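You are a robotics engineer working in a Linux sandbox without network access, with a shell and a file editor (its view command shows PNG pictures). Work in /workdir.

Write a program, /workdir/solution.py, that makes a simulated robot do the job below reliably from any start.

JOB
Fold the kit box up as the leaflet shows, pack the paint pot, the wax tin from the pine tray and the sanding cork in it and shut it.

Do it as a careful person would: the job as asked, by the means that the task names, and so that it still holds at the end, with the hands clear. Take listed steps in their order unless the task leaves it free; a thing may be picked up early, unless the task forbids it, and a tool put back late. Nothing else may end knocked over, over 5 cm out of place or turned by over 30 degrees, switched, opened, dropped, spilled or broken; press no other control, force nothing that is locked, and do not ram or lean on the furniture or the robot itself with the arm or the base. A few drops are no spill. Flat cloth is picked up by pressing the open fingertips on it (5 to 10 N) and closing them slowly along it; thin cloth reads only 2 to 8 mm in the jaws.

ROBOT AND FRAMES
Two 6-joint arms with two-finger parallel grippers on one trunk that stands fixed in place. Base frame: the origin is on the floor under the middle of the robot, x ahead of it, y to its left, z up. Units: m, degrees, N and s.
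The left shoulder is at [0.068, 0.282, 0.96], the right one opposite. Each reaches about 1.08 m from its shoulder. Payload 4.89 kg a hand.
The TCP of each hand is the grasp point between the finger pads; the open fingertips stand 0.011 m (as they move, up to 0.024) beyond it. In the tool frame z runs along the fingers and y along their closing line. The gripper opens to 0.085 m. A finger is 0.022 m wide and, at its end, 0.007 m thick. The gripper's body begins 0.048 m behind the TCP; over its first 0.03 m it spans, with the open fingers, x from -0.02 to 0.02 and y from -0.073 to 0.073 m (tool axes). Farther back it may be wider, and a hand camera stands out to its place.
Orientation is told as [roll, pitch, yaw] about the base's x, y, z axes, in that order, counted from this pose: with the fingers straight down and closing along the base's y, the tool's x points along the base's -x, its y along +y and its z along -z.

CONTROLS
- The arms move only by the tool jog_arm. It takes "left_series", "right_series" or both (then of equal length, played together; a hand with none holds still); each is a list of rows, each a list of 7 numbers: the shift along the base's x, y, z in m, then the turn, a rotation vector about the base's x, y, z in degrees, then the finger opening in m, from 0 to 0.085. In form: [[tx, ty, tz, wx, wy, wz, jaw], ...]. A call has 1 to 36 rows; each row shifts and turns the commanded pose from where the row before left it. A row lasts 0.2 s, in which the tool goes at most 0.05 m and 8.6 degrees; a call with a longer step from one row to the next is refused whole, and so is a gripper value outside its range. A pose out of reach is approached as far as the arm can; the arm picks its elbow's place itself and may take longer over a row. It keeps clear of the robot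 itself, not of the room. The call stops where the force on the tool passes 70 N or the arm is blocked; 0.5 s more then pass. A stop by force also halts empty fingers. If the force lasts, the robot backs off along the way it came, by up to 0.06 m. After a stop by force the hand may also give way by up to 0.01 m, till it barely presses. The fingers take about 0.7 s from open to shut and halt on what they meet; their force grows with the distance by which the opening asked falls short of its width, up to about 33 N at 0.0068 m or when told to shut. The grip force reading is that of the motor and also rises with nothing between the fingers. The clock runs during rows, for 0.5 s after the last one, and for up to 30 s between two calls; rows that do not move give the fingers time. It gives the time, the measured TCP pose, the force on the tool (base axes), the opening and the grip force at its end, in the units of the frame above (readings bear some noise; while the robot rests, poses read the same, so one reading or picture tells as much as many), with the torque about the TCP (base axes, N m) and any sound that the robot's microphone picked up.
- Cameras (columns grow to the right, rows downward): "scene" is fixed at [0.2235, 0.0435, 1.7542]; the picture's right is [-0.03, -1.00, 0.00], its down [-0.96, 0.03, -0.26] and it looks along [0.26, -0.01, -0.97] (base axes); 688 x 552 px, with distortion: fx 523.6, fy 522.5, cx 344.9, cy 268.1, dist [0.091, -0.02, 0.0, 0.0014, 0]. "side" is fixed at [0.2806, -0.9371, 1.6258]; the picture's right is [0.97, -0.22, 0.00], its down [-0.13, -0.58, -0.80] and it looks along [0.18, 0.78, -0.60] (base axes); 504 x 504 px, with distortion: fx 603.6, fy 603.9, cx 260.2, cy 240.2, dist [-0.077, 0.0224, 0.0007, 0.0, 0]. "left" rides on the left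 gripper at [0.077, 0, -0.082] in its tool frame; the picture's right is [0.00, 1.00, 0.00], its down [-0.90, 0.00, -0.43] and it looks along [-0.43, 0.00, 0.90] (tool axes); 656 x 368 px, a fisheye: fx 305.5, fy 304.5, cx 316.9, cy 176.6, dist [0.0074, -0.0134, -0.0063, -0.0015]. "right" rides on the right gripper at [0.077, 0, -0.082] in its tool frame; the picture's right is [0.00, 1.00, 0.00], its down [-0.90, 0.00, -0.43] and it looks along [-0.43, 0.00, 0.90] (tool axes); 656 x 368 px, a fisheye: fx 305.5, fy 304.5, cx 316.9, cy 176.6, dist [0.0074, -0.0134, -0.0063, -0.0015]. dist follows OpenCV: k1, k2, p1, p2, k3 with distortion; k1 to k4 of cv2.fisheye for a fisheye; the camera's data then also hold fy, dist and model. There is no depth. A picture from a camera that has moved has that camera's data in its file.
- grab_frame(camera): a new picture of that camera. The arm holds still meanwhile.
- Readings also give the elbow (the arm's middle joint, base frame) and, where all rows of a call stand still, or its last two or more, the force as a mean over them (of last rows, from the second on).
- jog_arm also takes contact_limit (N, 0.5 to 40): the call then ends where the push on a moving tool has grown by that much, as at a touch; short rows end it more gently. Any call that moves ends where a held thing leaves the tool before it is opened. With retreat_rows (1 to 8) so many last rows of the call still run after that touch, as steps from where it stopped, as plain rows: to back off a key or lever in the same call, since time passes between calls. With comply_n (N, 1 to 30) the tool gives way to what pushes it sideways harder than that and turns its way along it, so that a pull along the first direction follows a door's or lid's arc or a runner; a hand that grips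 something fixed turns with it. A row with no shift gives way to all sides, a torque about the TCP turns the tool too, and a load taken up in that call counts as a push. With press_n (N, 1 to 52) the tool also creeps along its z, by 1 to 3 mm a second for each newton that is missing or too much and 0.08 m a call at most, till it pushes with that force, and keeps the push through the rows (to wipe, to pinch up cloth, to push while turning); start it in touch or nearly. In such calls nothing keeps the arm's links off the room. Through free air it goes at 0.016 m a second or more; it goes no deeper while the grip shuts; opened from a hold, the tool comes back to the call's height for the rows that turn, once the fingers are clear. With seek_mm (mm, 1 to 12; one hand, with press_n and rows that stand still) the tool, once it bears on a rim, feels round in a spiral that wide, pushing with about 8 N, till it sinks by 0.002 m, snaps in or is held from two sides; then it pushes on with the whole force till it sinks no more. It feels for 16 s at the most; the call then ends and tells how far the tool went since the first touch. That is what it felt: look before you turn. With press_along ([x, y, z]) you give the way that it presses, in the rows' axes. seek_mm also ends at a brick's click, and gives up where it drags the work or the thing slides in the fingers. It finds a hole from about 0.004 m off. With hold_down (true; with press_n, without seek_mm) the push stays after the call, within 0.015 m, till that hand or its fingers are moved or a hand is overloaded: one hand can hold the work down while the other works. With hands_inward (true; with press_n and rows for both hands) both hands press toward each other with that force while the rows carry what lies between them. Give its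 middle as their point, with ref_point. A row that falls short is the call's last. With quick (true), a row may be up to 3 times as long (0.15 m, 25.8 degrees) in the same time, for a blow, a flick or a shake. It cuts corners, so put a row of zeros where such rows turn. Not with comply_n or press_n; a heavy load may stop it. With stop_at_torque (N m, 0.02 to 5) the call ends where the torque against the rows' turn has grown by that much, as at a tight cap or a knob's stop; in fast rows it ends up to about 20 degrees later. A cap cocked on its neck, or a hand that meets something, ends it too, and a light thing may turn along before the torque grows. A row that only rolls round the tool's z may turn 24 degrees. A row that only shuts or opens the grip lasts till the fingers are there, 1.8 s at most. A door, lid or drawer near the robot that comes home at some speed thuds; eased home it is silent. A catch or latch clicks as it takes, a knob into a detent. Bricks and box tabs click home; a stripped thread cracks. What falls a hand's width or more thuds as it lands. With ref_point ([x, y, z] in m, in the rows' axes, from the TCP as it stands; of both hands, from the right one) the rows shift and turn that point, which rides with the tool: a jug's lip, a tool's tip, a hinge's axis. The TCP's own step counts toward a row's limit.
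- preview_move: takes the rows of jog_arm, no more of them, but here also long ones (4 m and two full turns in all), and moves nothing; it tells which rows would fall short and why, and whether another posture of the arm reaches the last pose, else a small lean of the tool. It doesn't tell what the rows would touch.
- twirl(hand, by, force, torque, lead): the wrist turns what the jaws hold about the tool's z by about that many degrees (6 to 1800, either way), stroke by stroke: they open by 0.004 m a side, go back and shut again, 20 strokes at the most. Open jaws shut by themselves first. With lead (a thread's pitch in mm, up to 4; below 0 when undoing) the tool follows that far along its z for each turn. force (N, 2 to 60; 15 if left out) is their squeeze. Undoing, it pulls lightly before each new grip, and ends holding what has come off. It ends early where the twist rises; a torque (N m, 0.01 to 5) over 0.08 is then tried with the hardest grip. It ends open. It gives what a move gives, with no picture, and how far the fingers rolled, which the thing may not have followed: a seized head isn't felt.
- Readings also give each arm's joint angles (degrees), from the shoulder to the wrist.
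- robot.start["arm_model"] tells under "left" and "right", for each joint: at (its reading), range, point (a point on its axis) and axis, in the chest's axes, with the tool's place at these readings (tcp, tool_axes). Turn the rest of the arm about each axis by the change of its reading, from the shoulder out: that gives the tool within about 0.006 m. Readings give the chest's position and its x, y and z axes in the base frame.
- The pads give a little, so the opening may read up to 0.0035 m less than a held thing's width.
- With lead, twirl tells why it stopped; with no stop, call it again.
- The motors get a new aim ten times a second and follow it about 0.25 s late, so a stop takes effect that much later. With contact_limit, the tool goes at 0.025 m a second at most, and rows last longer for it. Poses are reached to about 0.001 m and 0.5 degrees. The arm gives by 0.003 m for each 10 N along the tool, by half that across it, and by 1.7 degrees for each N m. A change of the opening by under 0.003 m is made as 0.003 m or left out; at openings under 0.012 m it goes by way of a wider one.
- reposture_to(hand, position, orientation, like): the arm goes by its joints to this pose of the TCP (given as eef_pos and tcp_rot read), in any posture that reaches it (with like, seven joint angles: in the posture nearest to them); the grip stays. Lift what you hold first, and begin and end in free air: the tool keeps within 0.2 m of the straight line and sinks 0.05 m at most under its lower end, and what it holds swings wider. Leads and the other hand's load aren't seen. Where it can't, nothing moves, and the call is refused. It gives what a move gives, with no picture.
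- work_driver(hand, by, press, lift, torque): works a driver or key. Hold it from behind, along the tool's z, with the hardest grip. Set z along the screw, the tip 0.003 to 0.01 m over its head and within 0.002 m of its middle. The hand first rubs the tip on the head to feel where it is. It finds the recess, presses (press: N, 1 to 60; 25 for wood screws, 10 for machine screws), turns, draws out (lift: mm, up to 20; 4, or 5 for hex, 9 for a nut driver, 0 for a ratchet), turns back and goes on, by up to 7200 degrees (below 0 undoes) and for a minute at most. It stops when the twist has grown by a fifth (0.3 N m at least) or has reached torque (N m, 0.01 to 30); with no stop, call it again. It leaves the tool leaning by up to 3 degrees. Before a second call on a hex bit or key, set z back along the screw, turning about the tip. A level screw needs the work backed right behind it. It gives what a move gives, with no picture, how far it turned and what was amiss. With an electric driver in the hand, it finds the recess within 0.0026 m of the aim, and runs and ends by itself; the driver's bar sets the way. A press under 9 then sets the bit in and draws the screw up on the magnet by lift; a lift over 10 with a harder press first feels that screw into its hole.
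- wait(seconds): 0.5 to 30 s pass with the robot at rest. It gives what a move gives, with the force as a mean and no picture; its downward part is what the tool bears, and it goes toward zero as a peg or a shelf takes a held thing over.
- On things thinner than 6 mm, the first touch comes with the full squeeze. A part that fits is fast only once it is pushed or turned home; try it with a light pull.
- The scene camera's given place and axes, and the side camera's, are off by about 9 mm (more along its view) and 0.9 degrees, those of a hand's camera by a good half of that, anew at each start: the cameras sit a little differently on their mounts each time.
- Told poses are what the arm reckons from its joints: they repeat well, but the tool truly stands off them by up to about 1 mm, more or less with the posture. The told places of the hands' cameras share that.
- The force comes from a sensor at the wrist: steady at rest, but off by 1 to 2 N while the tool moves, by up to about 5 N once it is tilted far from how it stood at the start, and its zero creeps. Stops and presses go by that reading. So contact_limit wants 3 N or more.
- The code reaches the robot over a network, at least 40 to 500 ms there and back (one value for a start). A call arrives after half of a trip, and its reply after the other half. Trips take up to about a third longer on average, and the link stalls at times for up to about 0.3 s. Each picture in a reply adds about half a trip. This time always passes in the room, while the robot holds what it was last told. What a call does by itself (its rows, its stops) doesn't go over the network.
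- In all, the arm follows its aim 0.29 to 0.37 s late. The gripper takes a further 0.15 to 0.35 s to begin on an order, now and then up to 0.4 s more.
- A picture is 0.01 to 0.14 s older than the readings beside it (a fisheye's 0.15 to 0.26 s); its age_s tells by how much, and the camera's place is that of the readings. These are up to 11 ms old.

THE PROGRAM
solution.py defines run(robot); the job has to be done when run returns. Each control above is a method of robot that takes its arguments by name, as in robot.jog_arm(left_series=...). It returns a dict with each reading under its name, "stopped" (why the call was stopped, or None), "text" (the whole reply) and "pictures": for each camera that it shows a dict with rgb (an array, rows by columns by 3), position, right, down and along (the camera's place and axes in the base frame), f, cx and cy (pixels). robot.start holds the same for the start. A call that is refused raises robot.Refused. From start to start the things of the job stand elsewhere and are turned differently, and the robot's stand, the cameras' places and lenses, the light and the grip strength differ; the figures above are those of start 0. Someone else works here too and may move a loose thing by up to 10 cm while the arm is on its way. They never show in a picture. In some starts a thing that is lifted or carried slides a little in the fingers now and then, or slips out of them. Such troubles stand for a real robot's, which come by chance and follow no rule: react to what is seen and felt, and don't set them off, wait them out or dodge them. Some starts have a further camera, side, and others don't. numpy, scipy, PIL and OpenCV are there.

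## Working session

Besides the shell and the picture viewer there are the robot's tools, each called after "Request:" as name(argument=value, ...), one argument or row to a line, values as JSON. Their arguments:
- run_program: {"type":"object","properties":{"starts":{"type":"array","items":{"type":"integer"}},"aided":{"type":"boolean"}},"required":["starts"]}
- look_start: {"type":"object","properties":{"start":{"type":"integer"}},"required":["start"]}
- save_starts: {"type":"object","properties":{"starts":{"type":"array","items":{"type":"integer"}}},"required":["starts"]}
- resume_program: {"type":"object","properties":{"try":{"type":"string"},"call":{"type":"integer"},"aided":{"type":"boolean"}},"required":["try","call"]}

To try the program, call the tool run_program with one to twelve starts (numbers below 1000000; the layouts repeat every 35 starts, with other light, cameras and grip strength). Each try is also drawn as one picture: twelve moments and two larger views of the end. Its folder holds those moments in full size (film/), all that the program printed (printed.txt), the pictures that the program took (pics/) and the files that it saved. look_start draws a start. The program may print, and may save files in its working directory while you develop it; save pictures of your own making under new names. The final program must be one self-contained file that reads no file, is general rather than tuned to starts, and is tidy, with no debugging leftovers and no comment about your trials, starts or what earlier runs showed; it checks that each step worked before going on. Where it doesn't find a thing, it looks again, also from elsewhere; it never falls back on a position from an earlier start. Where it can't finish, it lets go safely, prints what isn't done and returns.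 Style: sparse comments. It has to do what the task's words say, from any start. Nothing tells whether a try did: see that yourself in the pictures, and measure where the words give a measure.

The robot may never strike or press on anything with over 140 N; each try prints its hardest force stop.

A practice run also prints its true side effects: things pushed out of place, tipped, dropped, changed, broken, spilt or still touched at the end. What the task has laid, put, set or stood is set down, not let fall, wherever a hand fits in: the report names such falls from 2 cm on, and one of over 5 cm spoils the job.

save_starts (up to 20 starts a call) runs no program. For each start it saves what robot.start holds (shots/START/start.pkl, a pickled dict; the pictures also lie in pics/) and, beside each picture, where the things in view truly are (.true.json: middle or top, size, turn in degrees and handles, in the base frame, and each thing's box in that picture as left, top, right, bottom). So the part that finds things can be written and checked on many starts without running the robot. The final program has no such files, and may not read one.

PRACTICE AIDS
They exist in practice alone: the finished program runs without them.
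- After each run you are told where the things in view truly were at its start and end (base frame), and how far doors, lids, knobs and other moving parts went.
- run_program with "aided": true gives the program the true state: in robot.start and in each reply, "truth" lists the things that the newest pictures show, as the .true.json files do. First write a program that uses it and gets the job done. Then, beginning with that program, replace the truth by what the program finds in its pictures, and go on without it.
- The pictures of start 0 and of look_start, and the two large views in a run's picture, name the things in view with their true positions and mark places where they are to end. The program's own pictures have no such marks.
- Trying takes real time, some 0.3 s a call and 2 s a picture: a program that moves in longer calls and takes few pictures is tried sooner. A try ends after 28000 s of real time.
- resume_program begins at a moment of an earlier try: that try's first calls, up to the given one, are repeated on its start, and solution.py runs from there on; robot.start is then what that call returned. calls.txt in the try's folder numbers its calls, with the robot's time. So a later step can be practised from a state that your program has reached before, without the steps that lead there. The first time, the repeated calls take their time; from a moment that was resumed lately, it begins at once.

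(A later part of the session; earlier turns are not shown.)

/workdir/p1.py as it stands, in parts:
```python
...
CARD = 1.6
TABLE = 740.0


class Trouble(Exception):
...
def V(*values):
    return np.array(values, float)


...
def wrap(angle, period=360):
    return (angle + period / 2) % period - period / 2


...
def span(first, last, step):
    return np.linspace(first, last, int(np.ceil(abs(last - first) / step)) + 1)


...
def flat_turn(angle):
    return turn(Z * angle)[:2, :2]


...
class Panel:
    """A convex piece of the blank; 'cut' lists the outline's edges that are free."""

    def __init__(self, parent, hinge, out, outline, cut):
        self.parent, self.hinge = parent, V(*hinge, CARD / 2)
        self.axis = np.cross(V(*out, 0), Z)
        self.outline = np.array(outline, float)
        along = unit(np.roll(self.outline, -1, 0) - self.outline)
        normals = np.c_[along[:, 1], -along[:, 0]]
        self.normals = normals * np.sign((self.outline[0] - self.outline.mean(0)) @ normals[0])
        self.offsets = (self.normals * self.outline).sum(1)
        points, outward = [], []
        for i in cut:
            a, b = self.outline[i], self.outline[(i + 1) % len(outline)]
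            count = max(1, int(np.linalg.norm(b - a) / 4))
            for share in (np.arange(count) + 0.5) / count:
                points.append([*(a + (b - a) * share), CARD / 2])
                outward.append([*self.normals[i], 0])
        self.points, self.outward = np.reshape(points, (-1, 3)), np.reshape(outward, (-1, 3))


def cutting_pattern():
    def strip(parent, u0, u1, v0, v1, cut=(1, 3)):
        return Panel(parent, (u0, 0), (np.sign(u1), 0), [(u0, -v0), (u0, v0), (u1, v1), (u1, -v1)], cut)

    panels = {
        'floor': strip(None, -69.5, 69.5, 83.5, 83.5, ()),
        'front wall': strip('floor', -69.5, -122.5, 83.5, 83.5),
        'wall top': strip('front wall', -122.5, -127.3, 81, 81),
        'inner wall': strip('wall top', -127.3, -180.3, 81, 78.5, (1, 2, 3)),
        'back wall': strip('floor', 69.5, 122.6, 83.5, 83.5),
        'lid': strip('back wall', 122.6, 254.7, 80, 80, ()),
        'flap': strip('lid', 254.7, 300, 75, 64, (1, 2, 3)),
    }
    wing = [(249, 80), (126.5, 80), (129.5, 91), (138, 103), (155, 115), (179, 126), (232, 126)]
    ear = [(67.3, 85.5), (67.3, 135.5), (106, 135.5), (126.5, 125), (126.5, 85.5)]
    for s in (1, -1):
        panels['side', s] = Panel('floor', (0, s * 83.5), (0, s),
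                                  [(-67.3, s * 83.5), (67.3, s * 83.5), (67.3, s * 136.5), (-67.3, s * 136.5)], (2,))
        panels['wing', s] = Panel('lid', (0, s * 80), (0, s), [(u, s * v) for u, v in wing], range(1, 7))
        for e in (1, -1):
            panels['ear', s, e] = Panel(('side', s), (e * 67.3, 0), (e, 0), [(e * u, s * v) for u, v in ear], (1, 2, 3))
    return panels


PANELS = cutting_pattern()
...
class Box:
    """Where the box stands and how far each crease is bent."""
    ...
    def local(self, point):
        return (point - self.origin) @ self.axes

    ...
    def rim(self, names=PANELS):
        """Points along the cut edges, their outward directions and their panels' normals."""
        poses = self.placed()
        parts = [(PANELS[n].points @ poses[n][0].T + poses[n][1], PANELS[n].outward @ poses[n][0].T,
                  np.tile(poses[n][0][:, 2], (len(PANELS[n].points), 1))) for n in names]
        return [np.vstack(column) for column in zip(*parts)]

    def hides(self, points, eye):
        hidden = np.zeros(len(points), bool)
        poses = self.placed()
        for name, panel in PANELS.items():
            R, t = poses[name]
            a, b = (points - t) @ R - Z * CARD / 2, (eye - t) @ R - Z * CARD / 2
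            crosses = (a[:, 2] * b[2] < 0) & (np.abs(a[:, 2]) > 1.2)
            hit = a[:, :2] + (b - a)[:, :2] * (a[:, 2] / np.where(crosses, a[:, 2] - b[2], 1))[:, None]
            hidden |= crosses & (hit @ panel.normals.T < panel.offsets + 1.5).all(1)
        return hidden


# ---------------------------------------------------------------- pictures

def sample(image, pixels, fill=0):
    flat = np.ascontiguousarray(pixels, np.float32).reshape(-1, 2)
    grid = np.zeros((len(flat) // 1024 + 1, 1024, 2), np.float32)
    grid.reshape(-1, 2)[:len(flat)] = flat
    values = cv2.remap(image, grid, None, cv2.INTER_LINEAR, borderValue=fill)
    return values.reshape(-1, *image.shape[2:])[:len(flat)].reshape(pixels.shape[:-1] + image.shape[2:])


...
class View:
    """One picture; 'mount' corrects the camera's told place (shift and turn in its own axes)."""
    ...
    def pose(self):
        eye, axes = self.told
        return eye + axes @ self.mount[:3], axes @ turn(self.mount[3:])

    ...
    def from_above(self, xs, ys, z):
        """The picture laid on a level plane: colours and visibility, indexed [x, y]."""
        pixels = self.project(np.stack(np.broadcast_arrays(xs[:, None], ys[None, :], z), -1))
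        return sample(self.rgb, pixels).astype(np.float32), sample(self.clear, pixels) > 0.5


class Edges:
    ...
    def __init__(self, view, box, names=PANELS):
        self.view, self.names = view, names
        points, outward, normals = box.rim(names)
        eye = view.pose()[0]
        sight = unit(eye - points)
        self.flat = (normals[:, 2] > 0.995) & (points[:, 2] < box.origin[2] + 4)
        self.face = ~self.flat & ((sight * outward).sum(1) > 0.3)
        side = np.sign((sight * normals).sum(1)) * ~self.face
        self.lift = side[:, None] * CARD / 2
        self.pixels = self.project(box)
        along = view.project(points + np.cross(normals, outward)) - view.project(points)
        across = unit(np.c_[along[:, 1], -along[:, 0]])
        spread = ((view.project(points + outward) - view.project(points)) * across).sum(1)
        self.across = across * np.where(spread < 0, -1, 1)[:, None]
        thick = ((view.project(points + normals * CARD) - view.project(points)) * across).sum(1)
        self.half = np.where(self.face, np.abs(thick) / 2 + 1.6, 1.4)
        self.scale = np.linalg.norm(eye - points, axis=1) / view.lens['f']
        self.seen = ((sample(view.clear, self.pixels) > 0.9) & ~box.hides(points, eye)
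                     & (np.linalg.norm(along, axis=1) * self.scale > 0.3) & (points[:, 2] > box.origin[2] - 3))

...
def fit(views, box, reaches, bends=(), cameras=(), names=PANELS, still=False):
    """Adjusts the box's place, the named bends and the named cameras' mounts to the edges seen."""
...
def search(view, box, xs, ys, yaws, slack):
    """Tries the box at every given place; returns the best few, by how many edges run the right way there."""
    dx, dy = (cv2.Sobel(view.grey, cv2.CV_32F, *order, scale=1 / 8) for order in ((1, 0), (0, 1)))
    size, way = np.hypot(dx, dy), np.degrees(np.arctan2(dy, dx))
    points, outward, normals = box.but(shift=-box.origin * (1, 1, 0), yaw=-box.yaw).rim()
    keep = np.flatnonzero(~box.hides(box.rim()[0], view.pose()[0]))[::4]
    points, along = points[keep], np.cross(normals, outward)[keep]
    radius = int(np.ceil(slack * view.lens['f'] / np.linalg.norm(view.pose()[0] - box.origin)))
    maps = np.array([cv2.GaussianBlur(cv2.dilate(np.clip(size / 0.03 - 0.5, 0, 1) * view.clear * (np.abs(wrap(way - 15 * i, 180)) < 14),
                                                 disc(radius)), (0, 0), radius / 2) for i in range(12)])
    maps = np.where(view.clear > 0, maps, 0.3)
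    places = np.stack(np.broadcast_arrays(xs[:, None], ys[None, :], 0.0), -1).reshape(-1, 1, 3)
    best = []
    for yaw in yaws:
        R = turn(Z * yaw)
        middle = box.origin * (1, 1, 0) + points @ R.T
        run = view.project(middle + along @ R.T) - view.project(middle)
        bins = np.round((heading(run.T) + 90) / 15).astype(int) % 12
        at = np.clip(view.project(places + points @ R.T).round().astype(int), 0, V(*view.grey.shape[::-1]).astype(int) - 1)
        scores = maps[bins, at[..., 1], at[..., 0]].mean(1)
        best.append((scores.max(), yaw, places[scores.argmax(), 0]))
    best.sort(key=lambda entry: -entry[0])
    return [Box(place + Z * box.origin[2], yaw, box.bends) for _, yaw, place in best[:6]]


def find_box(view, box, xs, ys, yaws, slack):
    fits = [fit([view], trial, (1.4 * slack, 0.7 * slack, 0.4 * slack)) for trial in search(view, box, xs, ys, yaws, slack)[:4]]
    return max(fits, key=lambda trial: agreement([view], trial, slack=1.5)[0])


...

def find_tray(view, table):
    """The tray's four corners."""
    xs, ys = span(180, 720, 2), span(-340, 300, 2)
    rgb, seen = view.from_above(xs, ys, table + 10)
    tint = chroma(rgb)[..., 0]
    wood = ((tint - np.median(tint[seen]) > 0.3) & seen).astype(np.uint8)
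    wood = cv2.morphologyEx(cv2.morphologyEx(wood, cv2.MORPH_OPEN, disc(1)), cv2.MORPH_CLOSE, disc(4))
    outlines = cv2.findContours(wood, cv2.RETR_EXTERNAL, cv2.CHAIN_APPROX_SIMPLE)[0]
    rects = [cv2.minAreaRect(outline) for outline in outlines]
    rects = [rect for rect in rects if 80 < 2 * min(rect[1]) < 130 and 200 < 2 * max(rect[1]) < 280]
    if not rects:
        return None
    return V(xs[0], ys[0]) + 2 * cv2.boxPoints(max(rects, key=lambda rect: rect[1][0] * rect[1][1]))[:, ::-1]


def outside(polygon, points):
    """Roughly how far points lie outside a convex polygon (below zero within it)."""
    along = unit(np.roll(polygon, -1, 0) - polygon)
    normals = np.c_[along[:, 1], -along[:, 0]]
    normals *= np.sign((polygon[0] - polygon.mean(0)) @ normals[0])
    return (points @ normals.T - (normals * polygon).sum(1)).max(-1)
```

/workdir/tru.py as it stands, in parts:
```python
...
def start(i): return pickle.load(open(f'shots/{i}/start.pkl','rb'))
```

```bash
cd /workdir; python3 - <<'E'
s=open('p1.py').read()
s=s.replace('''    """A convex piece of the blank; 'cut' lists the outline's edges that are free."""

    def __init__(self, parent, hinge, out, outline, cut):''','''    """A convex piece of the blank. 'cut' lists its free edges, 'folds' the creases that show once bent."""

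    def __init__(self, parent, hinge, out, outline, cut, folds=()):''')
s=s.replace('''        points, outward = [], []
        for i in cut:
''','''        points, outward, self.creases = [], [], []
        for i, crease in [(i, None) for i in cut] + list(folds):
''')
s=s.replace('''                points.append([*(a + (b - a) * share), CARD / 2])
                outward.append([*self.normals[i], 0])
''','''                points.append([*(a + (b - a) * share + self.normals[i] * (CARD / 2 if crease else 0)), CARD / 2])
                outward.append([*self.normals[i], 0])
                self.creases.append(crease)
''')
s=s.replace('''    def strip(parent, u0, u1, v0, v1, cut=(1, 3)):
        return Panel(parent, (u0, 0), (np.sign(u1), 0), [(u0, -v0), (u0, v0), (u1, v1), (u1, -v1)], cut)
''','''    def strip(parent, u0, u1, v0, v1, cut=(1, 3), folds=()):
        return Panel(parent, (u0, 0), (np.sign(u1), 0), [(u0, -v0), (u0, v0), (u1, v1), (u1, -v1)], cut, folds)
''')
s=s.replace("-122.5, -127.3, 81, 81),","-122.5, -127.3, 81, 81, (), enumerate(('wall top', 0, 'inner wall'))),".replace("enumerate(('wall top', 0, 'inner wall'))","[(0, 'wall top'), (2, 'inner wall')]"))
s=s.replace("122.6, 254.7, 80, 80, ()),","122.6, 254.7, 80, 80, (), enumerate(['lid', ('wing', 1), 'flap', ('wing', -1)])),")
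s=s.replace('''    def hides(self''','''    def kinds(self, names=PANELS):
        """For the points of rim(): which lie on cut edges, and which show at all."""
        creases = [crease for name in names for crease in PANELS[name].creases]
        return np.array([not c for c in creases]), np.array([not c or self.bends[c] > 60 for c in creases])

    def hides(self''')
s=s.replace('''        self.flat = (normals[:, 2] > 0.995) & (points[:, 2] < box.origin[2] + 4)
        self.face = ~self.flat & ((sight * outward).sum(1) > 0.3)
''','''        cut, shows = box.kinds(names)
        self.flat = cut & (normals[:, 2] > 0.995) & (points[:, 2] < box.origin[2] + 4)
        self.face = cut & ~self.flat & ((sight * outward).sum(1) > 0.3)
''')
s=s.replace("self.seen = ((sample(","self.seen = (shows & (sample(")
s=s.replace("np.flatnonzero(~box.hides(box.rim()[0], view.pose()[0]))[::4]","np.flatnonzero(box.kinds()[1] & ~box.hides(box.rim()[0], view.pose()[0]))[::4]")
s=s.replace('''def find_tray(''','''def find_far_things(view, box, front):
    """For each y, the x from which the table is no longer bare."""
    xs, ys = span(front + 480, front + 640, 2), span(-200, 560, 5)
    rgb, seen = view.from_above(xs, ys, box.origin[2])
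    logs = cv2.blur(np.log(rgb + 20), (3, 2))
    change = np.abs(logs[4:] - logs[:-4]).max(2) > 0.13
    places = box.local(np.stack(np.broadcast_arrays(xs[2:-2, None], ys[None, :], 0), -1))[..., :2]
    blank = np.min([outside(panel.outline, places) for panel in PANELS.values()], 0) < 14
    taken = (change | ~seen[2:-2]) & ~blank
    taken[-1] = True
    first = np.pad(xs[2 + taken.argmax(0)], 3, 'edge')
    return ys, np.median(np.lib.stride_tricks.sliding_window_view(first, 7), axis=1)


def find_tray(''')
s+='''

class Table:
    """The free part of the table, and ways for the box across it."""

    def __init__(self, front, far, tray):
        self.front, self.far, self.tray = front, far, tray

    def crowding(self, outline, places, yaw):
        points = places[:, None] + outline @ flat_turn(yaw).T
        x, y = points[..., 0], points[..., 1]
        gaps = np.stack([outside(self.tray, points) - 12, np.interp(y, *self.far) - x - 8, x - NEAREST_X, FARTHEST_Y - y])
        return (np.minimum(gaps.min(2), 0)**2).sum(0)

    def spot(self, outline, wish, yaw, around=150):
        """The clear place nearest to the one wished for."""
        steps = span(-around, around, 5)
        places = V(*wish) + np.stack(np.meshgrid(steps, steps), -1).reshape(-1, 2)
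        cost = self.crowding(outline, places, yaw) + 0.3 * np.linalg.norm(places - wish, axis=1)
        return places[cost.argmin()]

    def way(self, outline, box, goal, yaw):
        """Places and turns that first draw the box clear and then bring it round to the goal."""
        middle = V((outline[:, 0].min() + outline[:, 0].max()) / 2, 0)
        place, end = box.origin[:2] + flat_turn(box.yaw) @ middle, goal + flat_turn(yaw) @ middle
        yaws = box.yaw + span(0, wrap(yaw - box.yaw), 5)
        way = []
        for i, angle in enumerate(yaws):
            place = self.spot(outline - middle, place + (end - place) * min(i, 1) / (len(yaws) - i), angle, 40 if i else 90)
            way.append((place - flat_turn(angle) @ middle, angle))
        return way + [(goal, yaws[-1])]
'''
s=s.replace("TABLE = 740.0\n","TABLE = 740.0\nNEAREST_X, FARTHEST_Y = 165, 585\n")
open('p1.py','w').write(s)
E
cat > /tmp/t3.py <<'E'
import sys,time,pickle; sys.path.insert(0,'/workdir')
from p1 import *; from tru import *
from PIL import Image
L=pickle.load(open('/tmp/lay.pkl','rb')); ims=[]
b0=Box((0,0,0),0); OUT=np.vstack([p.outline for p in PANELS.values()]+[b0.rim()[0][b0.kinds()[0]][::5,:2]])
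for i in range(35):
    s=start(i); tb,f,cor=L[i]; f=241 if i==2 else f
    v=View('scene',s['pictures']['scene'])
    b=find_box(v,Box((480,190,740),0),span(300,680,12),span(-30,450,12),np.arange(0,360,5),10)
    eye,axes=v.pose(); v.mount=np.r_[(tb.origin-b.origin)@axes,0,0,0]
    fit([v],tb,(10,5,3),cameras=('scene',),still=True)
    far=find_far_things(v,tb,f); T=Table(f,far,cor)
    g=T.spot(np.vstack([OUT,[(10,-175),(-10,-175)]]),(max(460,f+225),165),0); w=T.way(OUT,tb,g,0)
    pen=max(T.crowding(OUT,p[None],a)[0] for p,a in w)**.5
    print(i,f,'far',int(np.interp(g[1],*far)-f),'goal',g,'x0-f',g[0]-f,'pen',round(pen,1),'first',np.round(w[0][0]-tb.origin[:2]))
    xs,ys=span(1000,80,4),span(720,-340,4); im=v.from_above(xs,ys,740)[0].astype(np.uint8).copy()
    px=lambda p:np.c_[(720-p[:,1])/4,(1000-p[:,0])/4].round().astype(np.int32)
    cv2.polylines(im,[px(np.c_[far[1],far[0]])],False,(255,0,0))
    for p,a in w[::2]:
        for q in px(p+OUT@flat_turn(a).T): cv2.circle(im,tuple(map(int,q)),0,(0,0,255))
    cv2.putText(im,str(i),(2,14),0,.5,(255,0,0),1); ims.append(im)
Image.fromarray(np.vstack([np.hstack(ims[k:k+7]) for k in range(0,35,7)])).save('/workdir/a.png')
E
python3 /tmp/t3.py
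```

```text
0 241.0 far 544 goal [471. 185.] x0-f 230.0 pen 0.0 first [10. 30.]
1 191.0 far 592 goal [460. 155.] x0-f 269.0 pen 0.0 first [0. 0.]
2 241 far 608 goal [421. 185.] x0-f 180.0 pen 0.0 first [0. 0.]
3 239.0 far 508 goal [429. 165.] x0-f 190.0 pen 0.9 first [0. 0.]
4 240.0 far 592 goal [480. 180.] x0-f 240.0 pen 1.0 first [0. 5.]
5 292.0 far 570 goal [507. 170.] x0-f 215.0 pen 0.0 first [-0.  0.]
6 241.0 far 596 goal [466. 165.] x0-f 225.0 pen 0.0 first [0. 0.]
7 189.0 far 548 goal [430. 175.] x0-f 241.0 pen 1.2 first [0. 0.]
8 191.0 far 574 goal [370. 175.] x0-f 179.0 pen 1.0 first [0. 0.]
9 240.0 far 586 goal [470. 200.] x0-f 230.0 pen 1.4 first [ 0. 15.]
10 190.0 far 572 goal [440. 210.] x0-f 250.0 pen 1.0 first [5. 5.]
11 192.0 far 546 goal [430. 165.] x0-f 238.0 pen 0.0 first [0. 0.]
12 191.0 far 588 goal [460. 165.] x0-f 269.0 pen 0.0 first [0. 0.]
13 241.0 far 572 goal [466. 165.] x0-f 225.0 pen 0.3 first [15. 35.]
14 292.0 far 552 goal [527. 245.] x0-f 235.0 pen 0.0 first [ -5. -40.]
15 241.0 far 586 goal [466. 200.] x0-f 225.0 pen 0.6 first [0. 0.]
16 239.0 far 558 goal [419. 160.] x0-f 180.0 pen 1.0 first [0. 0.]
17 241.0 far 586 goal [466. 165.] x0-f 225.0 pen 0.0 first [0. 0.]
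18 191.0 far 566 goal [435. 155.] x0-f 244.0 pen 0.2 first [ 5. 10.]
19 241.0 far 548 goal [466. 165.] x0-f 225.0 pen 0.0 first [0. 0.]
20 240.0 far 554 goal [465. 165.] x0-f 225.0 pen 0.9 first [0. 0.]
21 240.0 far 590 goal [455. 155.] x0-f 215.0 pen 1.0 first [-25.  50.]
22 241.0 far 578 goal [466. 165.] x0-f 225.0 pen 0.0 first [0. 0.]
23 190.0 far 526 goal [405. 215.] x0-f 215.0 pen 0.8 first [ 0. 10.]
24 191.0 far 560 goal [440. 165.] x0-f 249.0 pen 0.1 first [-0.  0.]
25 192.0 far 550 goal [420. 260.] x0-f 228.0 pen 0.8 first [0. 0.]
26 191.0 far 582 goal [460. 165.] x0-f 269.0 pen 0.2 first [0. 5.]
27 191.0 far 606 goal [460. 165.] x0-f 269.0 pen 0.0 first [0. 0.]
28 241.0 far 568 goal [466. 165.] x0-f 225.0 pen 0.3 first [0. 0.]
29 191.0 far 590 goal [455. 160.] x0-f 264.0 pen 0.0 first [0. 0.]
30 292.0 far 586 goal [522. 175.] x0-f 230.0 pen 0.0 first [0. 0.]
31 191.0 far 574 goal [450. 165.] x0-f 259.0 pen 0.0 first [0. 0.]
32 291.0 far 590 goal [516. 165.] x0-f 225.0 pen 0.8 first [0. 0.]
33 240.0 far 598 goal [465. 165.] x0-f 225.0 pen 0.0 first [0. 0.]
34 292.0 far 556 goal [517. 165.] x0-f 225.0 pen 0.0 first [0. 0.]
```

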